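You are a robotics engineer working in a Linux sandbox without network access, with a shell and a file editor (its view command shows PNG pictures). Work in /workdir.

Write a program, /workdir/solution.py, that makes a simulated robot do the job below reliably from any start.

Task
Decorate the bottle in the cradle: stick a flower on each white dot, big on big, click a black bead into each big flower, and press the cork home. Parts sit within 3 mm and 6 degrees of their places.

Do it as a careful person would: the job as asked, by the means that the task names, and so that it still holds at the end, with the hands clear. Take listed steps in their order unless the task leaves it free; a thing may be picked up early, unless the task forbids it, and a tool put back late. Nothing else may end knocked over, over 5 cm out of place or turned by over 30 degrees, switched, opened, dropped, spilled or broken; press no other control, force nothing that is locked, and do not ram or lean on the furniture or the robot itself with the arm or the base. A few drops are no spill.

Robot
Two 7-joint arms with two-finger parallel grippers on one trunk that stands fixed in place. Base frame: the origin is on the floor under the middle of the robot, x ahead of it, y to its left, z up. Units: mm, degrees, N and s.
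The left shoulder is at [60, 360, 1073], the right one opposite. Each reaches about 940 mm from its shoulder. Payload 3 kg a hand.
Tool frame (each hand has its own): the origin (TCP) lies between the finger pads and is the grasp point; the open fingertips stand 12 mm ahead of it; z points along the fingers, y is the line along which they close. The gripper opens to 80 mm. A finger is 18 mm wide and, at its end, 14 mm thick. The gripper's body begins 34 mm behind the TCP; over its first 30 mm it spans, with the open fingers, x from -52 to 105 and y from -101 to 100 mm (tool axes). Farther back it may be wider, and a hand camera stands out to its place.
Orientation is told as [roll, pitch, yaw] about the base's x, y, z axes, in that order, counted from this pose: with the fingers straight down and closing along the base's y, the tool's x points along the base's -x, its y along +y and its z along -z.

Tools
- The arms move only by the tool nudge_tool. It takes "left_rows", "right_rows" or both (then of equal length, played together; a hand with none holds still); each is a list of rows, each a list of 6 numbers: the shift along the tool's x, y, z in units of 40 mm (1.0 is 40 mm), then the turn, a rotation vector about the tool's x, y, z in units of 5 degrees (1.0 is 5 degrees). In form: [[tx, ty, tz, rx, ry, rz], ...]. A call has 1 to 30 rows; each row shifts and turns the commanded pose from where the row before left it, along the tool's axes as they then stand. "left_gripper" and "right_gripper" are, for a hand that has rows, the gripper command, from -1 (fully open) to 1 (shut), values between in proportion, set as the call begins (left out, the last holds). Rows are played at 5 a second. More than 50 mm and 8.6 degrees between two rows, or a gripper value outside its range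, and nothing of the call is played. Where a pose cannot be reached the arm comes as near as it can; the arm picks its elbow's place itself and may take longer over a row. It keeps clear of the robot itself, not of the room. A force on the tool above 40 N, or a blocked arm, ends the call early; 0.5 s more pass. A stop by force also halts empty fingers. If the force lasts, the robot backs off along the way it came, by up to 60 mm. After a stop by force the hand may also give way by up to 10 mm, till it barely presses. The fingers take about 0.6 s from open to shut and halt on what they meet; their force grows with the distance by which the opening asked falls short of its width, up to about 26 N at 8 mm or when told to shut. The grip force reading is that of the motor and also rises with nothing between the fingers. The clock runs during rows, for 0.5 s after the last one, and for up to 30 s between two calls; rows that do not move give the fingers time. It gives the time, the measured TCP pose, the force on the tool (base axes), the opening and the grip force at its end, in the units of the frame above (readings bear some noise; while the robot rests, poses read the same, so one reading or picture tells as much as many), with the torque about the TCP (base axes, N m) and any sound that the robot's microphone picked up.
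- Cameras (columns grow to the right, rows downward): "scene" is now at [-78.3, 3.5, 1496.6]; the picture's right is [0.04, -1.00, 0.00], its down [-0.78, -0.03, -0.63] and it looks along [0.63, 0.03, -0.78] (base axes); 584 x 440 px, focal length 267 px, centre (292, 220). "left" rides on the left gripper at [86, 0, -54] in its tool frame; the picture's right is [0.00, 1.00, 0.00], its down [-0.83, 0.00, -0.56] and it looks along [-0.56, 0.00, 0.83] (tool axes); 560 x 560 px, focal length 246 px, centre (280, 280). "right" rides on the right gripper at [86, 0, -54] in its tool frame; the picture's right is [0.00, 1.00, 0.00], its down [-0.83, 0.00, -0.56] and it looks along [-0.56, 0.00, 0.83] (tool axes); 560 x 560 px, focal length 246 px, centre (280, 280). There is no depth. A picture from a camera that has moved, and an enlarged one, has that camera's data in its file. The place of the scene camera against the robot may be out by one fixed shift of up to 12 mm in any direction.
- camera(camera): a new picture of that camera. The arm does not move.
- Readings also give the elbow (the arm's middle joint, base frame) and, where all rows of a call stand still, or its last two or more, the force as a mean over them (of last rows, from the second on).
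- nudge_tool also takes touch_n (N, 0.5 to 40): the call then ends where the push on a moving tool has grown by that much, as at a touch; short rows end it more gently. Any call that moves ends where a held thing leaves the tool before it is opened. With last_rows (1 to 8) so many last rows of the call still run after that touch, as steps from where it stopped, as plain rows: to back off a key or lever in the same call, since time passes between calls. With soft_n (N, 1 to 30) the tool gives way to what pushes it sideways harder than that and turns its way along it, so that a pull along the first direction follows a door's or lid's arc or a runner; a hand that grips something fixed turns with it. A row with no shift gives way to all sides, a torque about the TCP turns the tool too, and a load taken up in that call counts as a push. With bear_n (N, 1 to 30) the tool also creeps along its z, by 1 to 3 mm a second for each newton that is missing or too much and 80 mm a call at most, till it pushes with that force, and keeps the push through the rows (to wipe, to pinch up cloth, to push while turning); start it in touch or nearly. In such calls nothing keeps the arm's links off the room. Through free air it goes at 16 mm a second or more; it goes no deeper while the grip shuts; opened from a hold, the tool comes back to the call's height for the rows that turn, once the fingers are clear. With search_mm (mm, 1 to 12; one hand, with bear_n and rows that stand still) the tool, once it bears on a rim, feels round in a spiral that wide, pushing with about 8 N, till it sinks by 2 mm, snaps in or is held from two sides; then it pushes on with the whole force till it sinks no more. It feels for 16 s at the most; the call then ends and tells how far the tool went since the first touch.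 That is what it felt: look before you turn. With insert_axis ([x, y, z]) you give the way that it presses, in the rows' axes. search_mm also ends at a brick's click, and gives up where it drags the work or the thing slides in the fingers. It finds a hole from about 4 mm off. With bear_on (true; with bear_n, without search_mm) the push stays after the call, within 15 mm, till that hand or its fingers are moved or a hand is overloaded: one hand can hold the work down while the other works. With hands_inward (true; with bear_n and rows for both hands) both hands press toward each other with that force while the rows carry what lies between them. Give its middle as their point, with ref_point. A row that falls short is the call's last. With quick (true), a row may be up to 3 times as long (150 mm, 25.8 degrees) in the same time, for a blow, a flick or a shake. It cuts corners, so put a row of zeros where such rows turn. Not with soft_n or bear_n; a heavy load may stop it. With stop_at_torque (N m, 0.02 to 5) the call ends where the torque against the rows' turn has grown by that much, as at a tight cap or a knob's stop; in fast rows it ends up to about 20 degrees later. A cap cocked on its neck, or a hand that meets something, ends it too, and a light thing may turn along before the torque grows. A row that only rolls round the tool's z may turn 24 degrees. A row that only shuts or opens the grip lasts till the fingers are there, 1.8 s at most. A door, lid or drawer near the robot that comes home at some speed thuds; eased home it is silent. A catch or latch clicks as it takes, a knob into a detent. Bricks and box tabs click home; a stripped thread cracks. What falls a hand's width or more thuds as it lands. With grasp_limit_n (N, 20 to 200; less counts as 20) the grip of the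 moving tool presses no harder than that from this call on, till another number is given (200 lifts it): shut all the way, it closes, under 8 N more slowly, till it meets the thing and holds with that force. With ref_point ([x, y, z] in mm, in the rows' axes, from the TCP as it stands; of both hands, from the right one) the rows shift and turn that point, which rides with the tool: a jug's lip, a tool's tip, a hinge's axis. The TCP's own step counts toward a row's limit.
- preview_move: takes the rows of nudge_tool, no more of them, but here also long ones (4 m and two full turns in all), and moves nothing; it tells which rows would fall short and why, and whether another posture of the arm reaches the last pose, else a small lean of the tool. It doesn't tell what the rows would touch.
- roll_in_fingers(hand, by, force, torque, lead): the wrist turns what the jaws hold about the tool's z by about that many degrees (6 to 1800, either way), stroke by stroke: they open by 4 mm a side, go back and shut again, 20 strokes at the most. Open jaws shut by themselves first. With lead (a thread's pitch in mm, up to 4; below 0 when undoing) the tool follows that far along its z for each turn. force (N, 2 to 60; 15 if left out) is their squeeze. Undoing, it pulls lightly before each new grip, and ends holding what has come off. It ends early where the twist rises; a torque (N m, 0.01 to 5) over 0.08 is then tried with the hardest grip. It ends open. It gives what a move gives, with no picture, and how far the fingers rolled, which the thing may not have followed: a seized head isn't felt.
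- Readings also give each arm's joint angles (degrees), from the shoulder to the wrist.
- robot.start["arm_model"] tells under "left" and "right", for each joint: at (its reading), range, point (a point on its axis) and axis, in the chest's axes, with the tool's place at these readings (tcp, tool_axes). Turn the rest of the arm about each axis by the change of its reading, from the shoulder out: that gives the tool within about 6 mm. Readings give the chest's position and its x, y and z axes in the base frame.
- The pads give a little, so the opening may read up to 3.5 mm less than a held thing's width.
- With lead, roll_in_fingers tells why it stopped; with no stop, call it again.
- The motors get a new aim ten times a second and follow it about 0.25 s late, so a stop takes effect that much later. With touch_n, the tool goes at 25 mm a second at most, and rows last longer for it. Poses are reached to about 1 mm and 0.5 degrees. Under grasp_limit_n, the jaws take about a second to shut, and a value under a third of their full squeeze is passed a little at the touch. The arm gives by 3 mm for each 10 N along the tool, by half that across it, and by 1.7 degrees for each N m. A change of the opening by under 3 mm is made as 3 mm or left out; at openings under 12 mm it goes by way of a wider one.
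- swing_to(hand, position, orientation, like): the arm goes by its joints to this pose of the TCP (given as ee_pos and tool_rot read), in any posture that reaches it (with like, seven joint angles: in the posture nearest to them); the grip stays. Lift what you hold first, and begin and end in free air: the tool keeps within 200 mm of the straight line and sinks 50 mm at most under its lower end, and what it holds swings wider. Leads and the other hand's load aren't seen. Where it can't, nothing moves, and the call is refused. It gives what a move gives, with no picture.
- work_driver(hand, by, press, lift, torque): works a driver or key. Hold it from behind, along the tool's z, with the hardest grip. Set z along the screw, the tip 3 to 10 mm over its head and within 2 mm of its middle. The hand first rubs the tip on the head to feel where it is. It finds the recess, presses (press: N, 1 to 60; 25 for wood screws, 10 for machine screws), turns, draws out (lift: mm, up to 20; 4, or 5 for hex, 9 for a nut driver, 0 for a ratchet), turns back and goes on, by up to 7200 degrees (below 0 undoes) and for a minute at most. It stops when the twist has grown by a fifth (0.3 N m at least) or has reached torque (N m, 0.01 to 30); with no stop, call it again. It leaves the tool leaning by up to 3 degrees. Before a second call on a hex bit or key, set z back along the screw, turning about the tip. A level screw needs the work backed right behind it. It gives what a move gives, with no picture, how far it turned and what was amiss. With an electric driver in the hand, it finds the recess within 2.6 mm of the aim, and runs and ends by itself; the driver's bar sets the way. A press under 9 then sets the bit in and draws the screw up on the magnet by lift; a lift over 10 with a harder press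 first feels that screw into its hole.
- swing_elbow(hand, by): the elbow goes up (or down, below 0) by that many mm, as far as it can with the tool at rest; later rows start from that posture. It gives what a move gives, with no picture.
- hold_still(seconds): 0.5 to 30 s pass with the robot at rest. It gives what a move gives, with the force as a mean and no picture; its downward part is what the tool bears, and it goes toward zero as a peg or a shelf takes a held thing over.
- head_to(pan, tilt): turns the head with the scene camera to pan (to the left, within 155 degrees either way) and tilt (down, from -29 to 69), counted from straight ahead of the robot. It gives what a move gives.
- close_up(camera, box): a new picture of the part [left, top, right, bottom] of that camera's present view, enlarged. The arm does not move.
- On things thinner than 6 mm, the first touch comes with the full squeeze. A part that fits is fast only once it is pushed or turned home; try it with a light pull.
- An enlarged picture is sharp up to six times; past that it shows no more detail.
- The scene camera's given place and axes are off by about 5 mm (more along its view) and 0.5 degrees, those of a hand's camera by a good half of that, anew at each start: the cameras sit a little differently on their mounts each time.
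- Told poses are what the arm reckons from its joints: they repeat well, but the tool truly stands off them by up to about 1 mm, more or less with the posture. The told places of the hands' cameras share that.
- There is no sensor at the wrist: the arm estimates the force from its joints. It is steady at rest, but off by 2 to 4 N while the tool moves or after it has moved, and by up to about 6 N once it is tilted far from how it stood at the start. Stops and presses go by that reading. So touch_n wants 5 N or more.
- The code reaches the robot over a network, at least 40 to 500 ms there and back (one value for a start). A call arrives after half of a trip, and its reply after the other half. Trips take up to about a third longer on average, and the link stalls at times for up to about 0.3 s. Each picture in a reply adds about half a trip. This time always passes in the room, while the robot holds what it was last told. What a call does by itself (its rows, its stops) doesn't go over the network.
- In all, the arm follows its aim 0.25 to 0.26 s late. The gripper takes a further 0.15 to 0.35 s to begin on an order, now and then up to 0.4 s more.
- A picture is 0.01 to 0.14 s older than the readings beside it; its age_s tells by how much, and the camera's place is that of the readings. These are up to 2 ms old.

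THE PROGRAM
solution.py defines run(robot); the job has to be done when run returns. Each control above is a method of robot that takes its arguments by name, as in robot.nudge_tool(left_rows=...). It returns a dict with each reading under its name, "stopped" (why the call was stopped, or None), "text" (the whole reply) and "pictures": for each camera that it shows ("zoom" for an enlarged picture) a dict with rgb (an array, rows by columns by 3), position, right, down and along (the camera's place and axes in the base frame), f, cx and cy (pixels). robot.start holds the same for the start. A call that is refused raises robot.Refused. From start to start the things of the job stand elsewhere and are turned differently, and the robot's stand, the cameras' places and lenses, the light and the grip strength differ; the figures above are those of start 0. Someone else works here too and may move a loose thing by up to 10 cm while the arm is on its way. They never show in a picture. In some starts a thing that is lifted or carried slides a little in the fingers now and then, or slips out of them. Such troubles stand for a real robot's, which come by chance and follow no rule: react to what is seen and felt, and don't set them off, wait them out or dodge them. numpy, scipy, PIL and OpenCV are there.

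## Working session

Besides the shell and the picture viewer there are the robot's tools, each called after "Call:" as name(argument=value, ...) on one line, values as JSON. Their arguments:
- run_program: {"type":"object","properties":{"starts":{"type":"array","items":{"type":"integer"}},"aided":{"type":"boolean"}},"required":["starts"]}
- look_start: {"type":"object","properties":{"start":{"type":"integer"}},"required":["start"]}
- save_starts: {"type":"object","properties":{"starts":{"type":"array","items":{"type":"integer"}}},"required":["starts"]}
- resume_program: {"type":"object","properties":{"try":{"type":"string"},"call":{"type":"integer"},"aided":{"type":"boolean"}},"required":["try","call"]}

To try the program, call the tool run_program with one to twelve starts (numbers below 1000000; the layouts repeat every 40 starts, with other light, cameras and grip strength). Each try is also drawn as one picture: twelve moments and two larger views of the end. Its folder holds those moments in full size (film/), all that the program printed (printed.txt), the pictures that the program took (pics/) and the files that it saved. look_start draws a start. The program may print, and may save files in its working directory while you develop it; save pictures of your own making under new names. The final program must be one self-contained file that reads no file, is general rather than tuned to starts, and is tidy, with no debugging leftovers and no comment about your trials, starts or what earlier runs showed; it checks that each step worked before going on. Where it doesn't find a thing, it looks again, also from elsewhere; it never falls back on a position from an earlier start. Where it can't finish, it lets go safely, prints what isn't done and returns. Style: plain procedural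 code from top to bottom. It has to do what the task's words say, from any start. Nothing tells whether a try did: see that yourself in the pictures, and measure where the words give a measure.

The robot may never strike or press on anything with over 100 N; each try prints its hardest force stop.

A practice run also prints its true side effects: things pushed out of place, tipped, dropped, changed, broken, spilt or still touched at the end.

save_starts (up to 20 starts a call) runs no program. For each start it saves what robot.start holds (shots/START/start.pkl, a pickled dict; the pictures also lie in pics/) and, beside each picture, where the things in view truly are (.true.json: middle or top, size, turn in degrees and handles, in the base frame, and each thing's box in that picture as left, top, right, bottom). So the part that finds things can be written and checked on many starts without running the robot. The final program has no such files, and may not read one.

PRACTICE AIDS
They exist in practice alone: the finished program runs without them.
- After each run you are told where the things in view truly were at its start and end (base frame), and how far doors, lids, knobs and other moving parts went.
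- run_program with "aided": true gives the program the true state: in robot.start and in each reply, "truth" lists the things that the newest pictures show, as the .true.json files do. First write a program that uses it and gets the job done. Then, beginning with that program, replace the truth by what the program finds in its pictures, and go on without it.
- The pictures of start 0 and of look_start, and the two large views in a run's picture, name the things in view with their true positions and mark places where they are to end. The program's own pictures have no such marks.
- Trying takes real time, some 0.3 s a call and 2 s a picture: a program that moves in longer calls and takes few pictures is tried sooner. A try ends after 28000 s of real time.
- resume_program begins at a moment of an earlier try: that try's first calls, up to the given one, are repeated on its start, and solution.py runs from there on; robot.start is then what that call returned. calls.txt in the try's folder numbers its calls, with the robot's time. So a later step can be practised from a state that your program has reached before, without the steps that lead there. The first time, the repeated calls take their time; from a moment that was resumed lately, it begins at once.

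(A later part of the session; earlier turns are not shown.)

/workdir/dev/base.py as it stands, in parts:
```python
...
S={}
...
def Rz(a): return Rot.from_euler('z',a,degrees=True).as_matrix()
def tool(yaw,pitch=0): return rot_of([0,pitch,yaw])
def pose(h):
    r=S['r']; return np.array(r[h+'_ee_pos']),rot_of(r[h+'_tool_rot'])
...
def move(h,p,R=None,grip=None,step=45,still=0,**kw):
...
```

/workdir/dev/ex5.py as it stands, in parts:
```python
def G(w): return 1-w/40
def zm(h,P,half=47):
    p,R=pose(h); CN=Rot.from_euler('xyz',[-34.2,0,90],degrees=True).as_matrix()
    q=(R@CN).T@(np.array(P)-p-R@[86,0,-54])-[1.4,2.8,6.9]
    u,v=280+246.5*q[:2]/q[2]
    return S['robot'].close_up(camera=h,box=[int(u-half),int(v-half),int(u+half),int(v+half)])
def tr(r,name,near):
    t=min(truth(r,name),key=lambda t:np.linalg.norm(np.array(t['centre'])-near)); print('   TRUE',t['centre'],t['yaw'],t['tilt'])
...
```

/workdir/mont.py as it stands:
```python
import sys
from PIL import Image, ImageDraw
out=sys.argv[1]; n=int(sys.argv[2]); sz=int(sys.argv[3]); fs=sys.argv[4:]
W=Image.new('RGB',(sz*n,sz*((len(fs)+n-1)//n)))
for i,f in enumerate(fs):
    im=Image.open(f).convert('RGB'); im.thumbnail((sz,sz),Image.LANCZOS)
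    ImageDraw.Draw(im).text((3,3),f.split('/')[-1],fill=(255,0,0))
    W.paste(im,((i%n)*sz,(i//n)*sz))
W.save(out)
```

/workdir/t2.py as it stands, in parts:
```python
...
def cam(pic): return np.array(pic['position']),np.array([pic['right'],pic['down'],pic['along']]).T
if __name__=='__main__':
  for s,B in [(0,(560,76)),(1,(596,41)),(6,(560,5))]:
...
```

Call:
run_program(starts=[0], aided=true)

```text
start 0: the program ran to its end; ended at 50 s after 32 calls; force stops 0; side effects: fb big0 is still touched; picture: runs/009_start0/film.png
truly, at the start (base frame, mm): big resin flower middle [434.0, 65.0, 773.0], turned -110.0 degrees; big resin flower middle [834.0, -210.0, 764.0], turned -100.0 degrees; big resin flower middle [586.0, -82.0, 773.0], turned 13.0 degrees; small resin flower middle [520.0, 219.0, 773.0], turned -60.0 degrees; small resin flower middle [628.0, -184.0, 773.0], turned 162.0 degrees; small resin flower middle [747.0, -103.0, 775.0], turned 62.0 degrees; centre bead middle [475.0, 232.0, 775.0], turned -119.0 degrees; centre bead middle [486.0, -60.0, 775.0], turned 107.0 degrees; bottle cork middle [408.0, 234.0, 785.0], turned -134.0 degrees; fan vanes middle [715.0, 474.0, 959.0], turned to 0.0 degrees (shut 0.0, open 180.0); stem-painted bottle middle [560.0, 76.0, 791.0], turned 45.0 degrees; test card middle [537.0, 340.0, 760.0], turned -40.0 degrees; flower project board middle [559.0, 36.0, 776.0], turned -45.0 degrees; banding wheel plate middle [785.0, 304.0, 809.0], turned to -0.0 degrees (shut 0.0, open 180.0); money plant middle [860.0, 74.0, 842.0], turned -45.0 degrees; banding wheel middle [785.0, 304.0, 777.0], turned -45.0 degrees
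truly, at the end (base frame, mm): big resin flower middle [578.0, 49.0, 823.0], turned -110.0 degrees; big resin flower middle [834.0, -210.0, 764.0], turned -100.0 degrees; big resin flower middle [586.0, -83.0, 773.0], turned 13.0 degrees; small resin flower middle [520.0, 219.0, 773.0], turned -60.0 degrees; small resin flower middle [628.0, -184.0, 773.0], turned 162.0 degrees; small resin flower middle [747.0, -103.0, 775.0], turned 62.0 degrees; centre bead middle [474.0, 232.0, 775.0], turned -119.0 degrees; centre bead middle [486.0, -61.0, 775.0], turned 114.0 degrees; bottle cork middle [408.0, 234.0, 785.0], turned -134.0 degrees; stem-painted bottle middle [560.0, 76.0, 791.0], turned 45.0 degrees; flower project board middle [558.0, 35.0, 776.0], turned -45.0 degrees; money plant middle [860.0, 74.0, 842.0], turned -45.0 degrees; plant jar middle [841.0, 74.0, 804.0], turned -45.0 degrees; test card middle [537.0, 340.0, 760.0], turned -40.0 degrees; banding wheel plate middle [785.0, 304.0, 809.0], turned to -0.0 degrees (shut 0.0, open 180.0); banding wheel middle [785.0, 304.0, 777.0], turned -45.0 degrees
truly, parts that move: fan vanes turns from 0 (shut) to 180 (open) degrees: 0 at the start, 0 to 0 on the way, 0 at the end; banding wheel plate turns from 0 (shut) to 180 (open) degrees: -0 at the start, -0 to -0 on the way, -0 at the end
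6.0 []
t: 20.1
left_ee_pos: [577.7, 48.3, 827.1]
left_tool_rot: [0.0, 0.0, 16.1]
left_wrist_force: [0.9, -0.3, 0.4]
left_wrist_torque: [-0.01, 0.09, -0.06]
left_opening: 26.1
left_gripper_force: 26.0
left_jo
[0.9, -0.3, 0.7] [577.7, 48.3, 827.1]
left t 23.0 to [577.7  48.3 828.6] err [-0.1  0.1 -1.4] rot err 0.10 F [0.6, -0.3, -2.0] open 26.1 g 26.6 []
left t 24.6 to [577.6  48.4 828.7] err [ 0.1 -0.1 -0.1] rot err 0.10 F [0.5, -0.1, -3.1] open 26.1 g 25.9 []
left t 26.2 to [577.7  48.3 830.1] err [0.  0.  0.6] rot err 0.40 F [-0.1, 0.1, -2.8] open 26.1 g 26.0 []
left t 27.9 to [577.7  48.3 832.2] err [0. 0. 0.] rot err 0.17 F [0.4, -0.4, -1.7] open 26.1 g 26.1 []
left t 29.4 to [577.7  48.3 833.7] err [-0.1  0.  -0.7] rot err 0.17 F [0.5, 0.5, -2.2] open 26.1 g 25.5 []
   TRUE [577.0, 48.0, 823.0] -110.0 0
stopped stopped in row 7 (left hand): the force on the tool changed by as much as was asked; the commanded pose now lies on the row's line, as far along as the tool got
left t 32.4 to [577.5  48.2 822.6] err [ 1.  -0.   4.6] rot err 0.10 F [0.4, 0.1, 0.3] open 26.1 g 26.2 []
t: 36.1
left_ee_pos: [578.7, 48.0, 827.2]
left_tool_rot: [-0.2, -0.2, 16.2]
left_wrist_force: [-2.2, 2.9, 14.0]
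left_mean force: [-2.6, 2.79, 13.61]
left_wrist_torque: [-0.12, 0.11, -0.08]
left_opening: 26.1
left_gripper_force: 25.8
left_joint angles: [20.3, 31.0, 10.7, 114.9, -9.6, 34.6, 53.6]
left_elbow: [272.9, 264.8, 1301.9]
right_ee_pos: [329.1, -479.9, 1120.4]
right_tool_rot: [0.0, 0.0, 0.1]
right_wrist_force: [-0.4, -1.0, -1.9]
right_mean force: [-0.44, -0.96, -1.84]
right_wrist_torque: [
left t 37.7 to [578.7  48.  828.7] err [ 0.7 -0.4 -1.7] rot err 0.50 F [1.4, -1.3, 8.8] open 26.1 g 25.4 []
left t 39.4 to [579.4  47.6 828.5] err [ 0.1  0.1 -1.5] rot err 0.42 F [0.7, -0.9, 7.7] open 26.1 g 26.3 []
left t 41.0 to [579.5  47.7 828.5] err [-0.1  0.  -1.5] rot err 0.14 F [2.1, -1.2, 3.9] open 26.1 g 26.0 []
left t 42.6 to [579.4  47.7 828.5] err [-0.1  0.1 -1.5] rot err 0.14 F [2.9, -1.9, 1.8] open 26.1 g 26.0 []
left t 44.2 to [579.3  47.8 828.5] err [-1.2  1.  -0.7] rot err 0.40 F [0.4, 0.2, -0.2] open 26.1 g 26.1 []
left t 45.8 to [578.1  48.8 829.3] err [-0.1 -0.1  0.4] rot err 0.20 F [0.1, 0.3, 0.0] open 26.1 g 26.3 []
left t 47.4 to [578.   48.7 831.2] err [-0.1 -0.2 -0.3] rot err 0.20 F [-0.2, -0.2, -1.4] open 26.1 g 25.8 []
left t 49.0 to [577.9  48.5 832.4] err [ 0.   0.1 -0.1] rot err 0.36 F [0.0, -0.9, -0.8] open 26.1 g 25.7 []
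   TRUE [578.0, 49.0, 823.0] -110.0 0
```

```bash
cd /workdir; head -22 runs/009_start0/printed.txt | cut -c1-170; python3 mont.py pics/m.png 3 480 $(ls runs/009_start0/pics/*zoom.png); cat runs/009_start0/calls.txt | tr '\n' ';'
```

```text
right t 2.3 to [ 330 -480 1120] err [-0.5 -0.1  0.2] rot err 0.25 F [1.6, -1.4, -2.0] open 79.9 g 0.1 []
left t 4.7 to [434  65 830] err [0.3 0.  0.6] rot err 0.46 F [0.8, 0.1, 1.1] open 40.0 g 0.1 []
stopped stopped in row 6 (left hand): the force on the tool changed by as much as was asked; the commanded pose now lies on the row's line, as far along as the tool got
left t 7.9 to [434  65 775] err [ 0.5 -0.5  6.4] rot err 0.20 F [1.3, -0.1, 0.6] open 40.0 g 0.6 []
left t 8.9 to [434.   65.  783.4] err [-0.5  0.6 -0.3] rot err 0.22 F [3.0, 0.1, -1.1] open 40.0 g 0.0 []
left t 10.7 to [433.5  65.6 783.1] err [-0.3 -0.5  0.2] rot err 0.40 F [1.8, -0.4, 0.3] open 26.1 g 26.4 []
left t 12.3 to [434  65 860] err [-0.2  0.2 -0.7] rot err 0.20 F [1.4, -0.1, 0.0] open 26.1 g 26.1 []
left t 14.7 to [577.5  48.2 857.6] err [ 0.9 -0.4  2.1] rot err 0.14 F [0.7, 0.4, 0.6] open 26.1 g 25.6 []
left t 16.6 to [577.5  48.2 831.6] err [-0.9 -0.1  0.1] rot err 0.37 F [0.4, 0.3, 0.0] open 26.1 g 25.6 []
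left t 17.9 to [577.5  48.2 829.6] err [ 0.4  0.1 -0.1] rot err 0.10 F [0.6, -0.8, 0.5] open 26.1 g 25.9 []
   TRUE [578.0, 48.0, 820.0] -110.0 0
stopped stopped in row 5 (left hand): the force on the tool changed by as much as was asked; the commanded pose now lies on the row's line, as far along as the tool got
left t 20.1 to [577.5  48.2 822.6] err [0.2 0.1 4.5] rot err 0.10 F [0.9, -0.3, 0.4] open 26.1 g 26.0 []
t: 20.1
left_ee_pos: [577.7, 48.3, 827.1]
left_tool_rot: [0.0, 0.0, 16.1]
left_wrist_force: [0.9, -0.3, 0.4]
left_wrist_torque: [-0.01, 0.09, -0.06]
left_opening: 26.1
left_gripper_force: 26.0
left_jo
[0.9, -0.3, 0.7] [577.7, 48.3, 827.1]
1 2.3 s nudge_tool;2 4.7 s nudge_tool;3 7.9 s nudge_tool;4 8.9 s nudge_tool;5 10.7 s nudge_tool;6 11.0 s close_up;7 12.3 s nudge_tool;8 12.6 s close_up;9 14.7 s nudge_tool;10 15.0 s close_up;11 16.6 s nudge_tool;12 17.9 s nudge_tool;13 18.2 s close_up;14 20.1 s nudge_tool;15 21.4 s hold_still;16 23.0 s nudge_tool;17 24.6 s nudge_tool;18 26.2 s nudge_tool;19 27.9 s nudge_tool;20 29.4 s nudge_tool;21 29.7 s close_up;22 32.4 s nudge_tool;23 36.1 s nudge_tool;24 37.7 s nudge_tool;25 39.4 s nudge_tool;26 41.0 s nudge_tool;27 42.6 s nudge_tool;28 44.2 s nudge_tool;29 45.8 s nudge_tool;30 47.4 s nudge_tool;31 49.0 s nudge_tool;32 49.3 s close_up;
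```

View /workdir/pics/m.png

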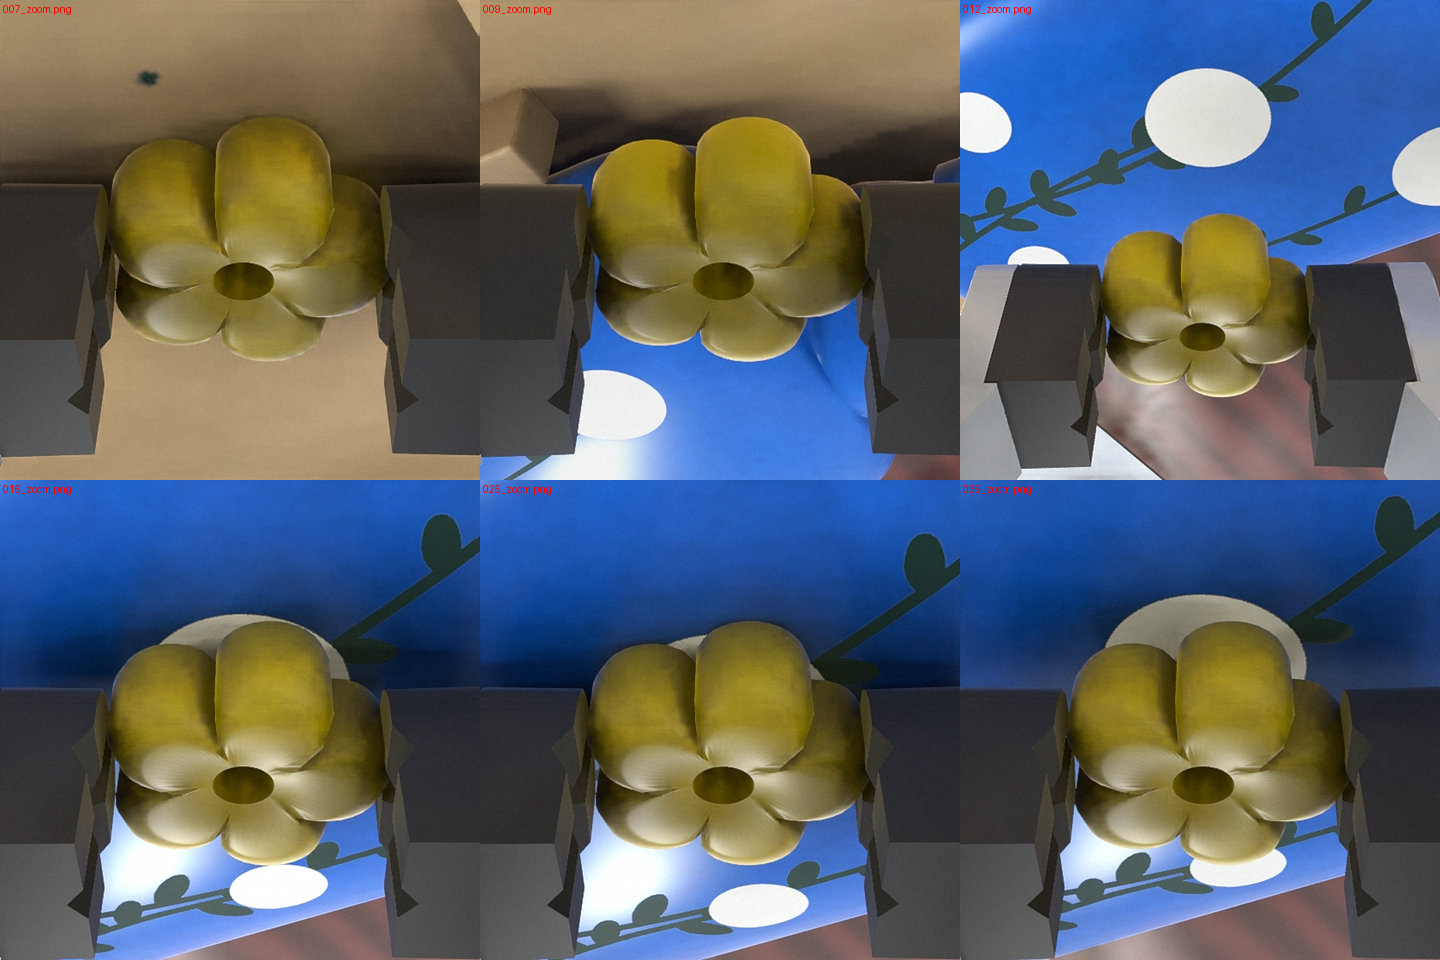

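```bash
cd /workdir; python3 - <<'E'
s=open('dev/ex5.py').read()
s=s[:s.index('def run')]
open('dev/h5.py','w').write(s)
E
cat > dev/ex6.py <<'E'
def run(robot):
    S['robot']=robot;S['r']=robot.start
    h='left'; R=tool(16)
    D=np.r_[[560,76]+Rz(-45)[:2,:2]@[32.04,-7.24],812.6]
    S['r']=r=robot.nudge_tool(left_rows=[[0]*6]*4,left_gripper=G(34)); print([l for l in r['text'].split('\n') if 'right' not in l and 'chest' not in l])
    move(h,D+[0,0,50],R)
    tr(zm(h,D,60),'big resin flower',D)
    e=R[:,0]
    move(h,D+[0,0,50]-e*27,R,grip=1,still=2)
    move(h,D+[0,0,16]-e*27,R,step=10)
    for k in range(9):
        S['r']=r=robot.nudge_tool(left_rows=[[0.03,0,0,0,0,0]]+[[0]*6]*3); print(np.round((pose(h)[0]-D)@e,1),np.round(np.array(r['left_mean force'])@e,1),[l for l in r['text'].split('\n') if 'sound' in l or 'hear' in l])
    tr(zm(h,D,60),'big resin flower',D)
    move(h,D+[0,0,16]-e*27,R)
    move(h,D+[0,0,50],R,grip=-1)
    tr(zm(h,D,60),'big resin flower',D)
E
cat dev/base.py dev/h5.py dev/ex6.py > solution.py
```

```text
(no output)
```

Call:
resume_program(try="runs/009_start0", call=23, aided=true)

```text
start 0: the program ran to its end; ended at 61 s after 18 calls; force stops 0; side effects: none; picture: runs/010_start0/film.png
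truly, at the start (base frame, mm): big resin flower middle [434.0, 65.0, 773.0], turned -110.0 degrees; big resin flower middle [834.0, -210.0, 764.0], turned -100.0 degrees; big resin flower middle [586.0, -82.0, 773.0], turned 13.0 degrees; small resin flower middle [520.0, 219.0, 773.0], turned -60.0 degrees; small resin flower middle [628.0, -184.0, 773.0], turned 162.0 degrees; small resin flower middle [747.0, -103.0, 775.0], turned 62.0 degrees; centre bead middle [475.0, 232.0, 775.0], turned -119.0 degrees; centre bead middle [486.0, -60.0, 775.0], turned 107.0 degrees; bottle cork middle [408.0, 234.0, 785.0], turned -134.0 degrees; fan vanes middle [715.0, 474.0, 959.0], turned to 0.0 degrees (shut 0.0, open 180.0); stem-painted bottle middle [560.0, 76.0, 791.0], turned 45.0 degrees; test card middle [537.0, 340.0, 760.0], turned -40.0 degrees; flower project board middle [559.0, 36.0, 776.0], turned -45.0 degrees; banding wheel plate middle [785.0, 304.0, 809.0], turned to -0.0 degrees (shut 0.0, open 180.0); money plant middle [860.0, 74.0, 842.0], turned -45.0 degrees; banding wheel middle [785.0, 304.0, 777.0], turned -45.0 degrees
truly, at the end (base frame, mm): big resin flower middle [575.0, 48.0, 817.0], turned -111.0 degrees; big resin flower middle [834.0, -210.0, 764.0], turned -100.0 degrees; big resin flower middle [586.0, -83.0, 773.0], turned 13.0 degrees; small resin flower middle [520.0, 219.0, 773.0], turned -60.0 degrees; small resin flower middle [628.0, -184.0, 773.0], turned 162.0 degrees; small resin flower middle [747.0, -103.0, 775.0], turned 62.0 degrees; centre bead middle [474.0, 232.0, 775.0], turned -119.0 degrees; centre bead middle [486.0, -61.0, 775.0], turned 114.0 degrees; bottle cork middle [408.0, 234.0, 785.0], turned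 -134.0 degrees; stem-painted bottle middle [558.0, 76.0, 791.0], turned 44.0 degrees; flower project board middle [558.0, 35.0, 776.0], turned -45.0 degrees; money plant middle [860.0, 74.0, 842.0], turned -45.0 degrees; plant jar middle [841.0, 74.0, 804.0], turned -45.0 degrees; test card middle [537.0, 340.0, 760.0], turned -40.0 degrees; banding wheel plate middle [785.0, 304.0, 809.0], turned to -0.0 degrees (shut 0.0, open 180.0); banding wheel middle [785.0, 304.0, 777.0], turned -45.0 degrees
truly, parts that move: fan vanes turns from 0 (shut) to 180 (open) degrees: 0 at the start, 0 to 0 on the way, 0 at the end; banding wheel plate turns from 0 (shut) to 180 (open) degrees: -0 at the start, -0 to -0 on the way, -0 at the end
['t: 38.5', 'left_ee_pos: [578.5, 47.9, 827.1]', 'left_tool_rot: [-0.2, -0.1, 16.2]', 'left_wrist_force: [0.2, -0.2, -0.3]', 'left_mean force: [0.25, -0.2, -0.09]', 'left_wrist_torque: [-0.11, 0.06, -0.08]', 'left_opening: 34.0', 'left_gripper_force: 0.1', 'left_joint angles: [20.3, 31.0, 10.7, 115.0, -9.6, 34.6, 53.6]', 'left_elbow: [272.2, 265.1, 1302.1]', "left joints allow a turn about the tool's z of: [290.0, -110.0]", 'head pan, tilt: [2.3, 51.1]']
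left t 39.6 to [577.5  48.2 862.6] err [-0.6  1.  -7.5] rot err 0.52 F [0.6, -0.1, -0.1] open 34.0 g 0.0 []
   TRUE [578.0, 48.0, 817.0] -110.0 0
left t 41.4 to [603.5  55.7 862.6] err [-0.5 -0.5  0.8] rot err 0.25 F [0.9, -0.5, 0.7] open 0.0 g 19.7 []
left t 43.0 to [603.5  55.7 828.6] err [1.1 0.4 0.2] rot err 0.17 F [0.4, -0.2, 1.2] open 0.0 g 20.0 []
-26.9 -0.2 []
-25.5 -0.4 []
-24.3 -1.0 []
-23.0 -0.6 []
-22.4 -1.9 []
-20.5 -2.1 []
-20.2 -3.1 []
-19.2 -4.0 []
-19.0 -5.7 []
   TRUE [575.0, 47.0, 818.0] -111.0 0
left t 59.0 to [603.5  55.7 828.6] err [-2.2 -0.4 -0.6] rot err 0.40 F [0.4, 0.0, -0.3] open 0.0 g 20.1 []
left t 60.5 to [577.5  48.2 862.6] err [-0.1  0.2  0. ] rot err 0.14 F [0.4, 0.2, -0.8] open 79.9 g 0.0 []
   TRUE [575.0, 48.0, 817.0] -111.0 0
```

Call:
resume_program(try="runs/009_start0", call=13, aided=true)

```text
start 0: the program ran to its end; ended at 43 s after 18 calls; force stops 0; side effects: none; picture: runs/011_start0/film.png
truly, at the start (base frame, mm): big resin flower middle [434.0, 65.0, 773.0], turned -110.0 degrees; big resin flower middle [834.0, -210.0, 764.0], turned -100.0 degrees; big resin flower middle [586.0, -82.0, 773.0], turned 13.0 degrees; small resin flower middle [520.0, 219.0, 773.0], turned -60.0 degrees; small resin flower middle [628.0, -184.0, 773.0], turned 162.0 degrees; small resin flower middle [747.0, -103.0, 775.0], turned 62.0 degrees; centre bead middle [475.0, 232.0, 775.0], turned -119.0 degrees; centre bead middle [486.0, -60.0, 775.0], turned 107.0 degrees; bottle cork middle [408.0, 234.0, 785.0], turned -134.0 degrees; fan vanes middle [715.0, 474.0, 959.0], turned to 0.0 degrees (shut 0.0, open 180.0); stem-painted bottle middle [560.0, 76.0, 791.0], turned 45.0 degrees; test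 card middle [537.0, 340.0, 760.0], turned -40.0 degrees; flower project board middle [559.0, 36.0, 776.0], turned -45.0 degrees; banding wheel plate middle [785.0, 304.0, 809.0], turned to -0.0 degrees (shut 0.0, open 180.0); money plant middle [860.0, 74.0, 842.0], turned -45.0 degrees; banding wheel middle [785.0, 304.0, 777.0], turned -45.0 degrees
truly, at the end (base frame, mm): big resin flower middle [572.0, 47.0, 817.0], turned -110.0 degrees; big resin flower middle [834.0, -210.0, 764.0], turned -100.0 degrees; big resin flower middle [586.0, -83.0, 773.0], turned 13.0 degrees; small resin flower middle [520.0, 219.0, 773.0], turned -60.0 degrees; small resin flower middle [628.0, -184.0, 773.0], turned 162.0 degrees; small resin flower middle [747.0, -103.0, 775.0], turned 62.0 degrees; centre bead middle [474.0, 232.0, 775.0], turned -119.0 degrees; centre bead middle [486.0, -60.0, 775.0], turned 114.0 degrees; bottle cork middle [408.0, 234.0, 785.0], turned -134.0 degrees; stem-painted bottle middle [560.0, 76.0, 791.0], turned 45.0 degrees; flower project board middle [558.0, 35.0, 776.0], turned -45.0 degrees; money plant middle [860.0, 74.0, 842.0], turned -45.0 degrees; plant jar middle [841.0, 74.0, 804.0], turned -45.0 degrees; test card middle [537.0, 340.0, 760.0], turned -40.0 degrees; banding wheel plate middle [785.0, 304.0, 809.0], turned to -0.0 degrees (shut 0.0, open 180.0); banding wheel middle [785.0, 304.0, 777.0], turned -45.0 degrees
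truly, parts that move: fan vanes turns from 0 (shut) to 180 (open) degrees: 0 at the start, 0 to 0 on the way, 0 at the end; banding wheel plate turns from 0 (shut) to 180 (open) degrees: -0 at the start, -0 to -0 on the way, -0 at the end
['t: 20.4', 'left_ee_pos: [577.8, 48.1, 829.6]', 'left_tool_rot: [0.0, 0.0, 16.1]', 'left_wrist_force: [0.5, -0.9, 0.5]', 'left_mean force: [0.53, -0.79, 0.48]', 'left_wrist_torque: [0.08, 0.05, -0.02]', 'left_opening: 34.0', 'left_gripper_force: 0.1', 'left_joint angles: [20.2, 30.7, 10.9, 115.0, -9.7, 35.2, 53.7]', 'left_elbow: [271.0, 265.9, 1303.9]', "left joints allow a turn about the tool's z of: [290.0, -110.0]", 'head pan, tilt: [2.3, 51.1]']
left t 21.4 to [577.5  48.2 862.6] err [ 0.9  0.5 -0.5] rot err 0.20 F [1.4, 0.2, 0.6] open 34.0 g 0.1 []
   TRUE [578.0, 48.0, 817.0] -110.0 0
left t 23.2 to [603.5  55.7 862.6] err [-0.4 -0.2  0. ] rot err 0.10 F [0.5, -0.1, 0.7] open 0.0 g 19.8 []
left t 24.8 to [603.5  55.7 828.6] err [-0.1 -0.2  0.1] rot err 0.30 F [0.8, -0.2, 0.9] open 0.0 g 20.1 []
-25.8 -0.9 []
-24.7 -1.2 []
-23.0 -1.2 []
-21.9 -1.0 []
-21.1 -0.6 []
-20.2 -0.7 []
-18.8 -1.7 []
-17.4 -1.5 []
-16.4 -1.2 []
   TRUE [572.0, 47.0, 817.0] -110.0 0
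left t 40.8 to [603.5  55.7 828.6] err [-0.7  0.   0.1] rot err 0.10 F [0.4, -0.2, 0.6] open 0.0 g 19.6 []
left t 42.3 to [577.5  48.2 862.6] err [ 0.2 -0.7  0. ] rot err 0.22 F [0.5, -0.2, 0.1] open 79.9 g 0.0 []
   TRUE [572.0, 47.0, 817.0] -110.0 0
```

Call:
resume_program(try="runs/009_start0", call=14, aided=true)

```text
start 0: the program ran to its end; ended at 45 s after 18 calls; force stops 0; side effects: none; picture: runs/012_start0/film.png
truly, at the start (base frame, mm): big resin flower middle [434.0, 65.0, 773.0], turned -110.0 degrees; big resin flower middle [834.0, -210.0, 764.0], turned -100.0 degrees; big resin flower middle [586.0, -82.0, 773.0], turned 13.0 degrees; small resin flower middle [520.0, 219.0, 773.0], turned -60.0 degrees; small resin flower middle [628.0, -184.0, 773.0], turned 162.0 degrees; small resin flower middle [747.0, -103.0, 775.0], turned 62.0 degrees; centre bead middle [475.0, 232.0, 775.0], turned -119.0 degrees; centre bead middle [486.0, -60.0, 775.0], turned 107.0 degrees; bottle cork middle [408.0, 234.0, 785.0], turned -134.0 degrees; fan vanes middle [715.0, 474.0, 959.0], turned to 0.0 degrees (shut 0.0, open 180.0); stem-painted bottle middle [560.0, 76.0, 791.0], turned 45.0 degrees; test card middle [537.0, 340.0, 760.0], turned -40.0 degrees; flower project board middle [559.0, 36.0, 776.0], turned -45.0 degrees; banding wheel plate middle [785.0, 304.0, 809.0], turned to -0.0 degrees (shut 0.0, open 180.0); money plant middle [860.0, 74.0, 842.0], turned -45.0 degrees; banding wheel middle [785.0, 304.0, 777.0], turned -45.0 degrees
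truly, at the end (base frame, mm): big resin flower middle [572.0, 46.0, 817.0], turned -110.0 degrees; big resin flower middle [586.0, -83.0, 773.0], turned 13.0 degrees; small resin flower middle [628.0, -184.0, 773.0], turned 162.0 degrees; small resin flower middle [747.0, -103.0, 775.0], turned 62.0 degrees; centre bead middle [486.0, -60.0, 775.0], turned 114.0 degrees; bottle cork middle [408.0, 234.0, 785.0], turned -134.0 degrees; stem-painted bottle middle [558.0, 75.0, 791.0], turned 44.0 degrees; flower project board middle [558.0, 35.0, 776.0], turned -45.0 degrees; money plant middle [860.0, 74.0, 842.0], turned -45.0 degrees; plant jar middle [841.0, 74.0, 804.0], turned -45.0 degrees; test card middle [537.0, 340.0, 760.0], turned -40.0 degrees; banding wheel plate middle [785.0, 304.0, 809.0], turned to -0.0 degrees (shut 0.0, open 180.0); banding wheel middle [785.0, 304.0, 777.0], turned -45.0 degrees; red paint pot middle [929.0, 84.0, 781.0], turned 90.0 degrees; colour chart middle [909.0, 175.0, 763.0], turned -45.0 degrees; paint case lid middle [913.0, 178.0, 767.0], turned to 180.0 degrees (shut 0.0, open 180.0)
truly, parts that move: fan vanes turns from 0 (shut) to 180 (open) degrees: 0 at the start, 0 to 0 on the way, 0 at the end; banding wheel plate turns from 0 (shut) to 180 (open) degrees: -0 at the start, -0 to -0 on the way, -0 at the end; paint case lid turns from 0 (shut) to 180 (open) degrees: 180 at the start, 180 to 180 on the way, 180 at the end
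['t: 22.1', 'left_ee_pos: [577.5, 48.2, 827.1]', 'left_tool_rot: [0.0, 0.0, 16.1]', 'left_wrist_force: [0.8, -0.5, 0.6]', 'left_mean force: [0.75, -0.38, 0.64]', 'left_wrist_torque: [0.0, 0.12, -0.06]', 'left_opening: 34.0', 'left_gripper_force: 0.1', 'left_joint angles: [20.3, 30.9, 10.8, 115.0, -9.7, 34.9, 53.7]', 'left_elbow: [271.9, 264.9, 1302.1]', "left joints allow a turn about the tool's z of: [290.0, -110.0]", 'head pan, tilt: [2.3, 51.1]']
left t 23.1 to [577.5  48.2 862.6] err [ 0.6  0.9 -0.7] rot err 0.22 F [0.4, 0.1, 0.1] open 34.0 g 0.1 []
   TRUE [578.0, 48.0, 817.0] -110.0 0
left t 24.9 to [603.5  55.7 862.6] err [-0.5 -0.5  0.3] rot err 0.32 F [0.8, -0.4, 0.6] open 0.0 g 19.8 []
left t 26.5 to [603.5  55.7 828.6] err [ 0.1 -0.6  0.2] rot err 0.22 F [0.2, 0.1, 0.8] open 0.0 g 19.6 []
-26.4 -0.3 []
-24.4 -0.7 []
-23.5 -1.0 []
-22.4 -1.3 []
-21.2 -2.9 []
-19.7 -3.0 []
-18.8 -1.2 []
-17.7 -1.7 []
-16.6 -2.0 []
   TRUE [572.0, 46.0, 817.0] -110.0 0
left t 42.5 to [603.5  55.7 828.6] err [-0.3  0.4 -0.4] rot err 0.51 F [0.8, 0.5, -0.8] open 0.0 g 19.7 []
left t 44.0 to [577.5  48.2 862.6] err [-0.  -0.8 -0.2] rot err 0.36 F [0.4, -0.6, -0.4] open 79.9 g 0.0 []
   TRUE [572.0, 46.0, 817.0] -110.0 0
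```

```bash
cd /workdir; cat > t6.py <<'E'
from t2 import *
import json
from PIL import Image
dt=np.array([0.74,2.31,7.3]); dR=Rot.from_rotvec(np.radians([.2,.15,.2])).as_matrix()
def load(f):
    p=json.load(open(f+'.json')); p['rgb']=np.array(Image.open(f+'.png').convert('RGB')); return p
def fix(pic):
    c,C=cam(pic); return c+C@dt,C@dR
B=np.array([560.2,76.2,0]);Q=Rz(-45)
def ortho(pic,z,u0,u1,v0,v1,s,grid=20):
    c,C=fix(pic)
    U,V=np.meshgrid(np.arange(u0,u1,1/s),np.arange(v1,v0,-1/s))
    X=np.stack([U,V,np.full_like(U,z)],-1)@Q.T+B
    q=(X-c)@C
    im=cv2.remap(pic['rgb'],(pic['cx']-.5+pic['f']*q[...,0]/q[...,2]).astype('f4'),(pic['cy']-.5+pic['f']*q[...,1]/q[...,2]).astype('f4'),cv2.INTER_CUBIC)
    for u in range(int(np.ceil(u0/grid))*grid,u1,grid):
        for v in range(int(np.ceil(v0/grid))*grid,v1,grid):
            cv2.circle(im,(int((u-u0)*s),int((v1-v)*s)),1,(255,0,0),-1)
        cv2.putText(im,str(u),(int((u-u0)*s)-10,12),0,.35,(255,0,0))
    for v in range(int(np.ceil(v0/grid))*grid,v1,grid): cv2.putText(im,str(v),(0,int((v1-v)*s)+4),0,.35,(255,0,0))
    return im
def tri(obs):
    A=np.zeros((3,3));b=np.zeros(3)
    for pic,u,v in obs:
        c,C=fix(pic); d=C@[(u-pic['cx'])/pic['f'],(v-pic['cy'])/pic['f'],1]; d/=np.linalg.norm(d)
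        M=np.eye(3)-np.outer(d,d);A+=M;b+=M@c
    return Q.T@(np.linalg.solve(A,b)-B)
def onz(pic,u,v,z):
    c,C=fix(pic); d=C@[(u-pic['cx'])/pic['f'],(v-pic['cy'])/pic['f'],1]
    return Q.T@(c+d*(z-c[2])/d[2]-B)
if __name__=='__main__':
    P={k:load('runs/005_start0/pics/'+k) for k in ['002_left','003_zoom','007_left','016_left','017_zoom','021_left','022_zoom','013_zoom']}
    print('rack holes',tri([(P['002_left'],424,157),(P['007_left'],369,267.5),(P['016_left'],78,63)]),tri([(P['002_left'],523,157),(P['007_left'],535,266),(P['016_left'],283,62)]))
    print('rack corner',tri([(P['002_left'],400,176),(P['007_left'],330,290),(P['016_left'],50,104)]),onz(P['016_left'],332,13,777),onz(P['016_left'],326,104,777))
    print('wall',tri([(P['003_zoom'],314,126),(P['007_left'],179,332)]),tri([(P['003_zoom'],97,126),(P['007_left'],13,333)]))
    print('mouth',tri([(P['022_zoom'],274,273),(P['016_left'],92,278)]))
    print('table edge',onz(P['002_left'],280,73,759.5),onz(P['007_left'],280,100,759.5),onz(P['016_left'],445,130,759.5))
    Image.fromarray(np.vstack([ortho(P['002_left'],768.5,-300,340,-200,120,2.4),ortho(P['003_zoom'],791,-130,190,-75,75,4.8)])).save('pics/m.png')
E
python3 t6.py
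```

```text
rack holes [-131.81 -105.56  776.73] [-221.73 -105.5   776.69]
rack corner [-112.    -90.34  776.56] [-241.53 -120.29  777.  ] [-242.1   -90.35  777.  ]
wall [-18.37 -63.97 782.66] [ 82.25 -64.93 784.3 ]
mouth [-100.04   -0.62  789.85]
table edge [  -1.58 -179.48  759.5 ] [ -83.9  -180.46  759.5 ] [-312.46  -78.66  759.5 ]
```

View /workdir/pics/m.png

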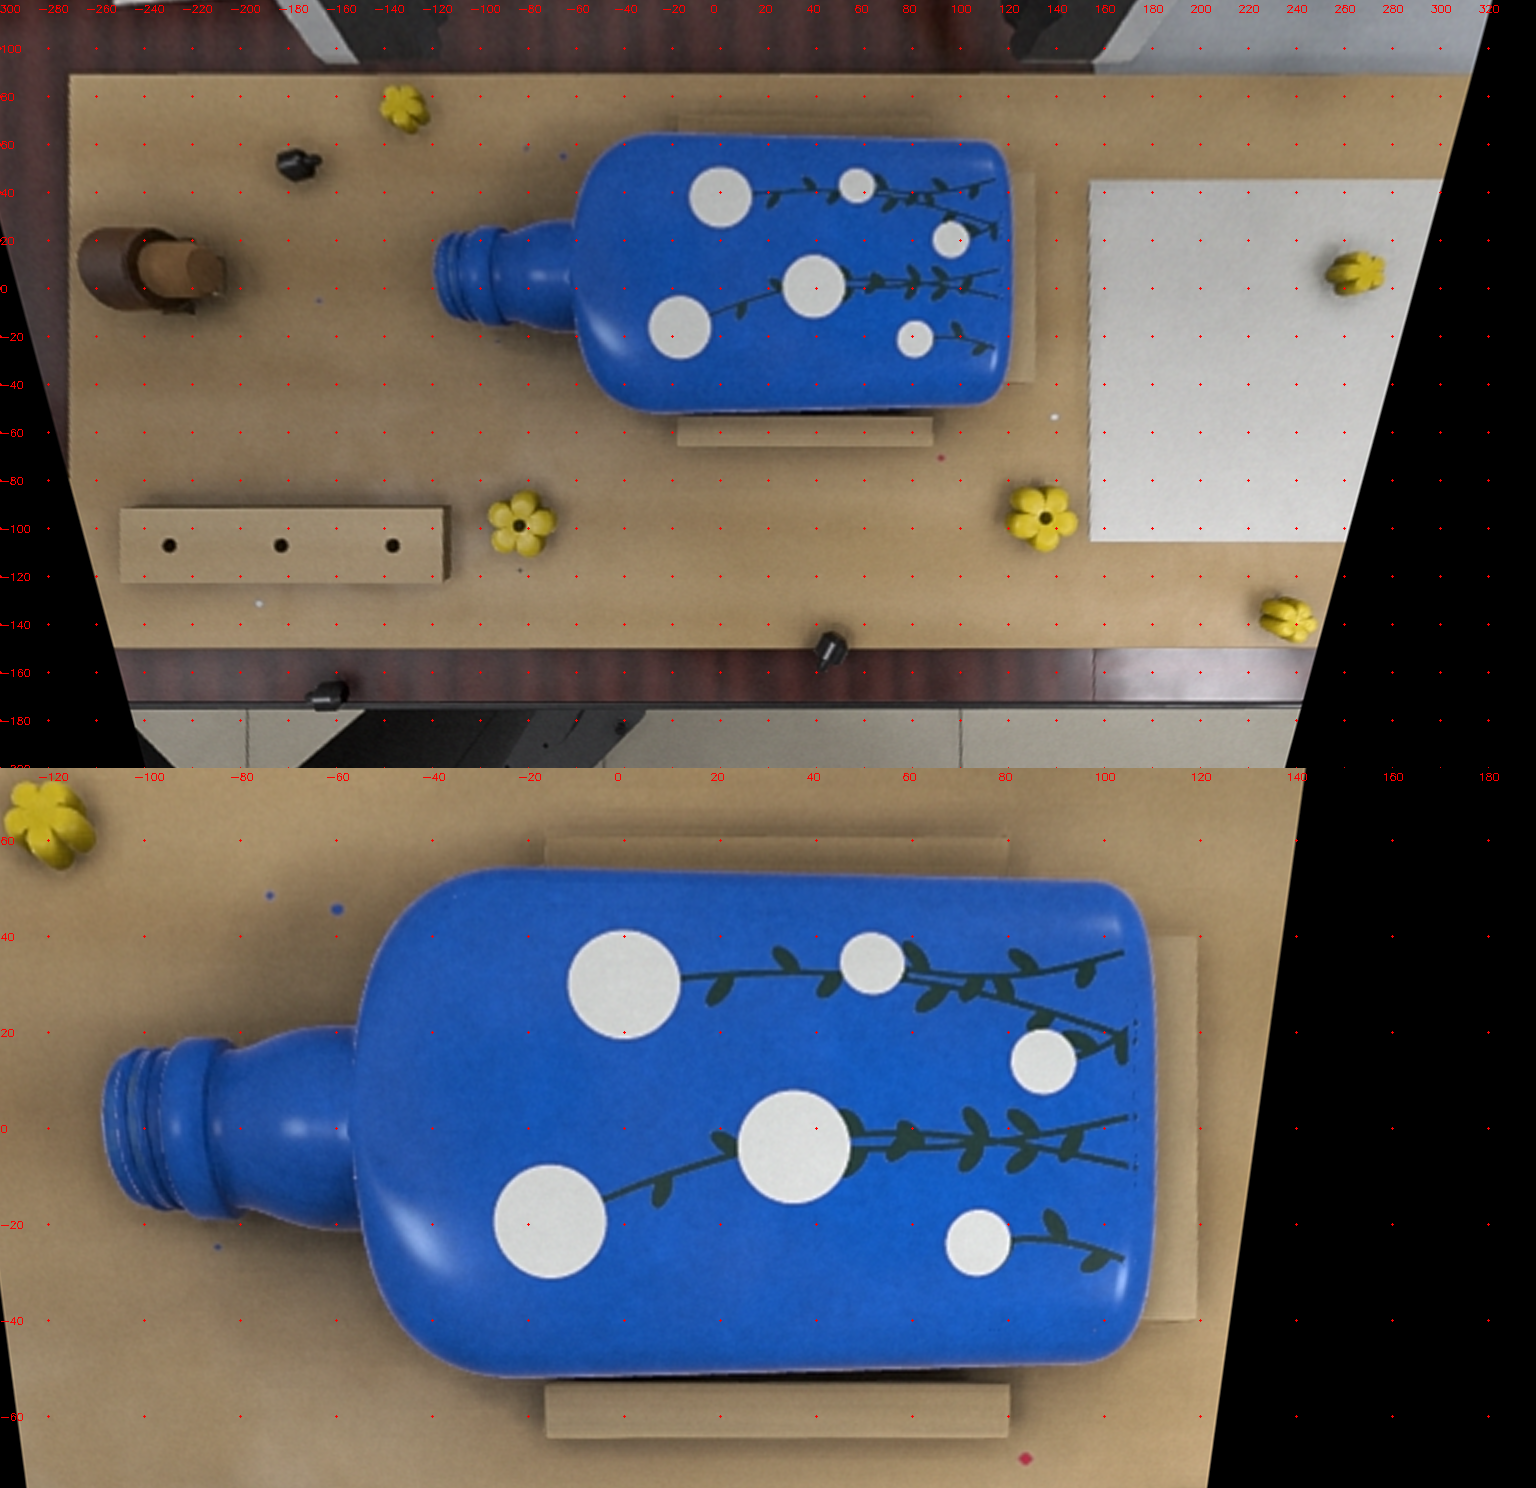

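```bash
cd /workdir; cat > t7.py <<'E'
from t2 import *
CN=Rot.from_euler('xyz',[-34.2,0,90],degrees=True).as_matrix()
cal={0:([1.38,2.76,6.85],[.31,-.03,.22]),1:([.13,.48,-1.44],[.08,.17,.1]),6:([-.41,1.6,6.78],[0,.07,-.07])}
def notches(pic):
    g=np.log(pic['rgb'].astype(float).mean(2)+6)
    d=cv2.GaussianBlur(g,(0,0),3)
    r=cv2.morphologyEx(d,cv2.MORPH_BLACKHAT,np.ones((1,25)))
    r=np.minimum(r,cv2.morphologyEx(d,cv2.MORPH_BLACKHAT,np.ones((25,1))))
    out=[]
    for k in range(4):
        y,x=np.unravel_index(r.argmax(),r.shape); w=np.clip(r[y-8:y+9,x-8:x+9]-r[y,x]*.4,0,None)
        if w.shape==(17,17):
            Y,X=np.mgrid[y-8:y+9,x-8:x+9]; out.append([(w*X).sum()/w.sum()+.5,(w*Y).sum()/w.sum()+.5,r[y,x]])
        cv2.circle(r,(x,y),20,0,-1)
    return np.array(out)
for s in (0,1,6):
    D=pickle.load(open(f'runs/008_start{s}/calib.pkl','rb'))
    for d in D:
        if d['tag']=='shut':
            pic=d['pic'];N=notches(pic); print(s,d['h'],N.ravel())
            if d['h']=='left':
                o=np.array([86,0,-54])+CN@cal[s][0]; C=CN@Rot.from_rotvec(np.radians(cal[s][1])).as_matrix()
                N=N[:2][np.argsort(N[:2,1])]
                for n,x in zip(N,(8.75,0)):
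                    r=C@[(n[0]-pic['cx'])/pic['f'],(n[1]-pic['cy'])/pic['f'],1]
                    print('     ',o+r*(x-o[0])/r[0])
E
python3 t7.py
```

```text
0 left [259.82 453.42   1.31 260.44 220.45   0.97 405.62 362.32   0.19 107.21 362.18   0.06]
      [8.75 0.11 3.07]
      [ 0.    0.06 -5.58]
0 right [308.85 491.04   0.88 308.29 268.55   0.82]
1 left [271.31 195.77   1.1  271.84 407.13   0.89 402.75 320.87   0.13  13.26 524.26   0.09]
      [ 8.75 -0.2   3.7 ]
      [ 0.   -0.18 -5.1 ]
1 right [245.99 284.64   0.99 245.11 511.39   0.86 117.07 201.45   0.08  97.82 426.21   0.06]
6 left [276.6  460.15   0.96 277.12 226.38   0.93 291.12 123.1    0.41 375.75 107.19   0.27]
      [ 8.75 -0.44  3.4 ]
      [ 0.   -0.45 -5.39]
6 right [266.08 247.77   0.85 266.34 462.56   0.7  269.02  94.47   0.26 183.08  82.18   0.25]
```

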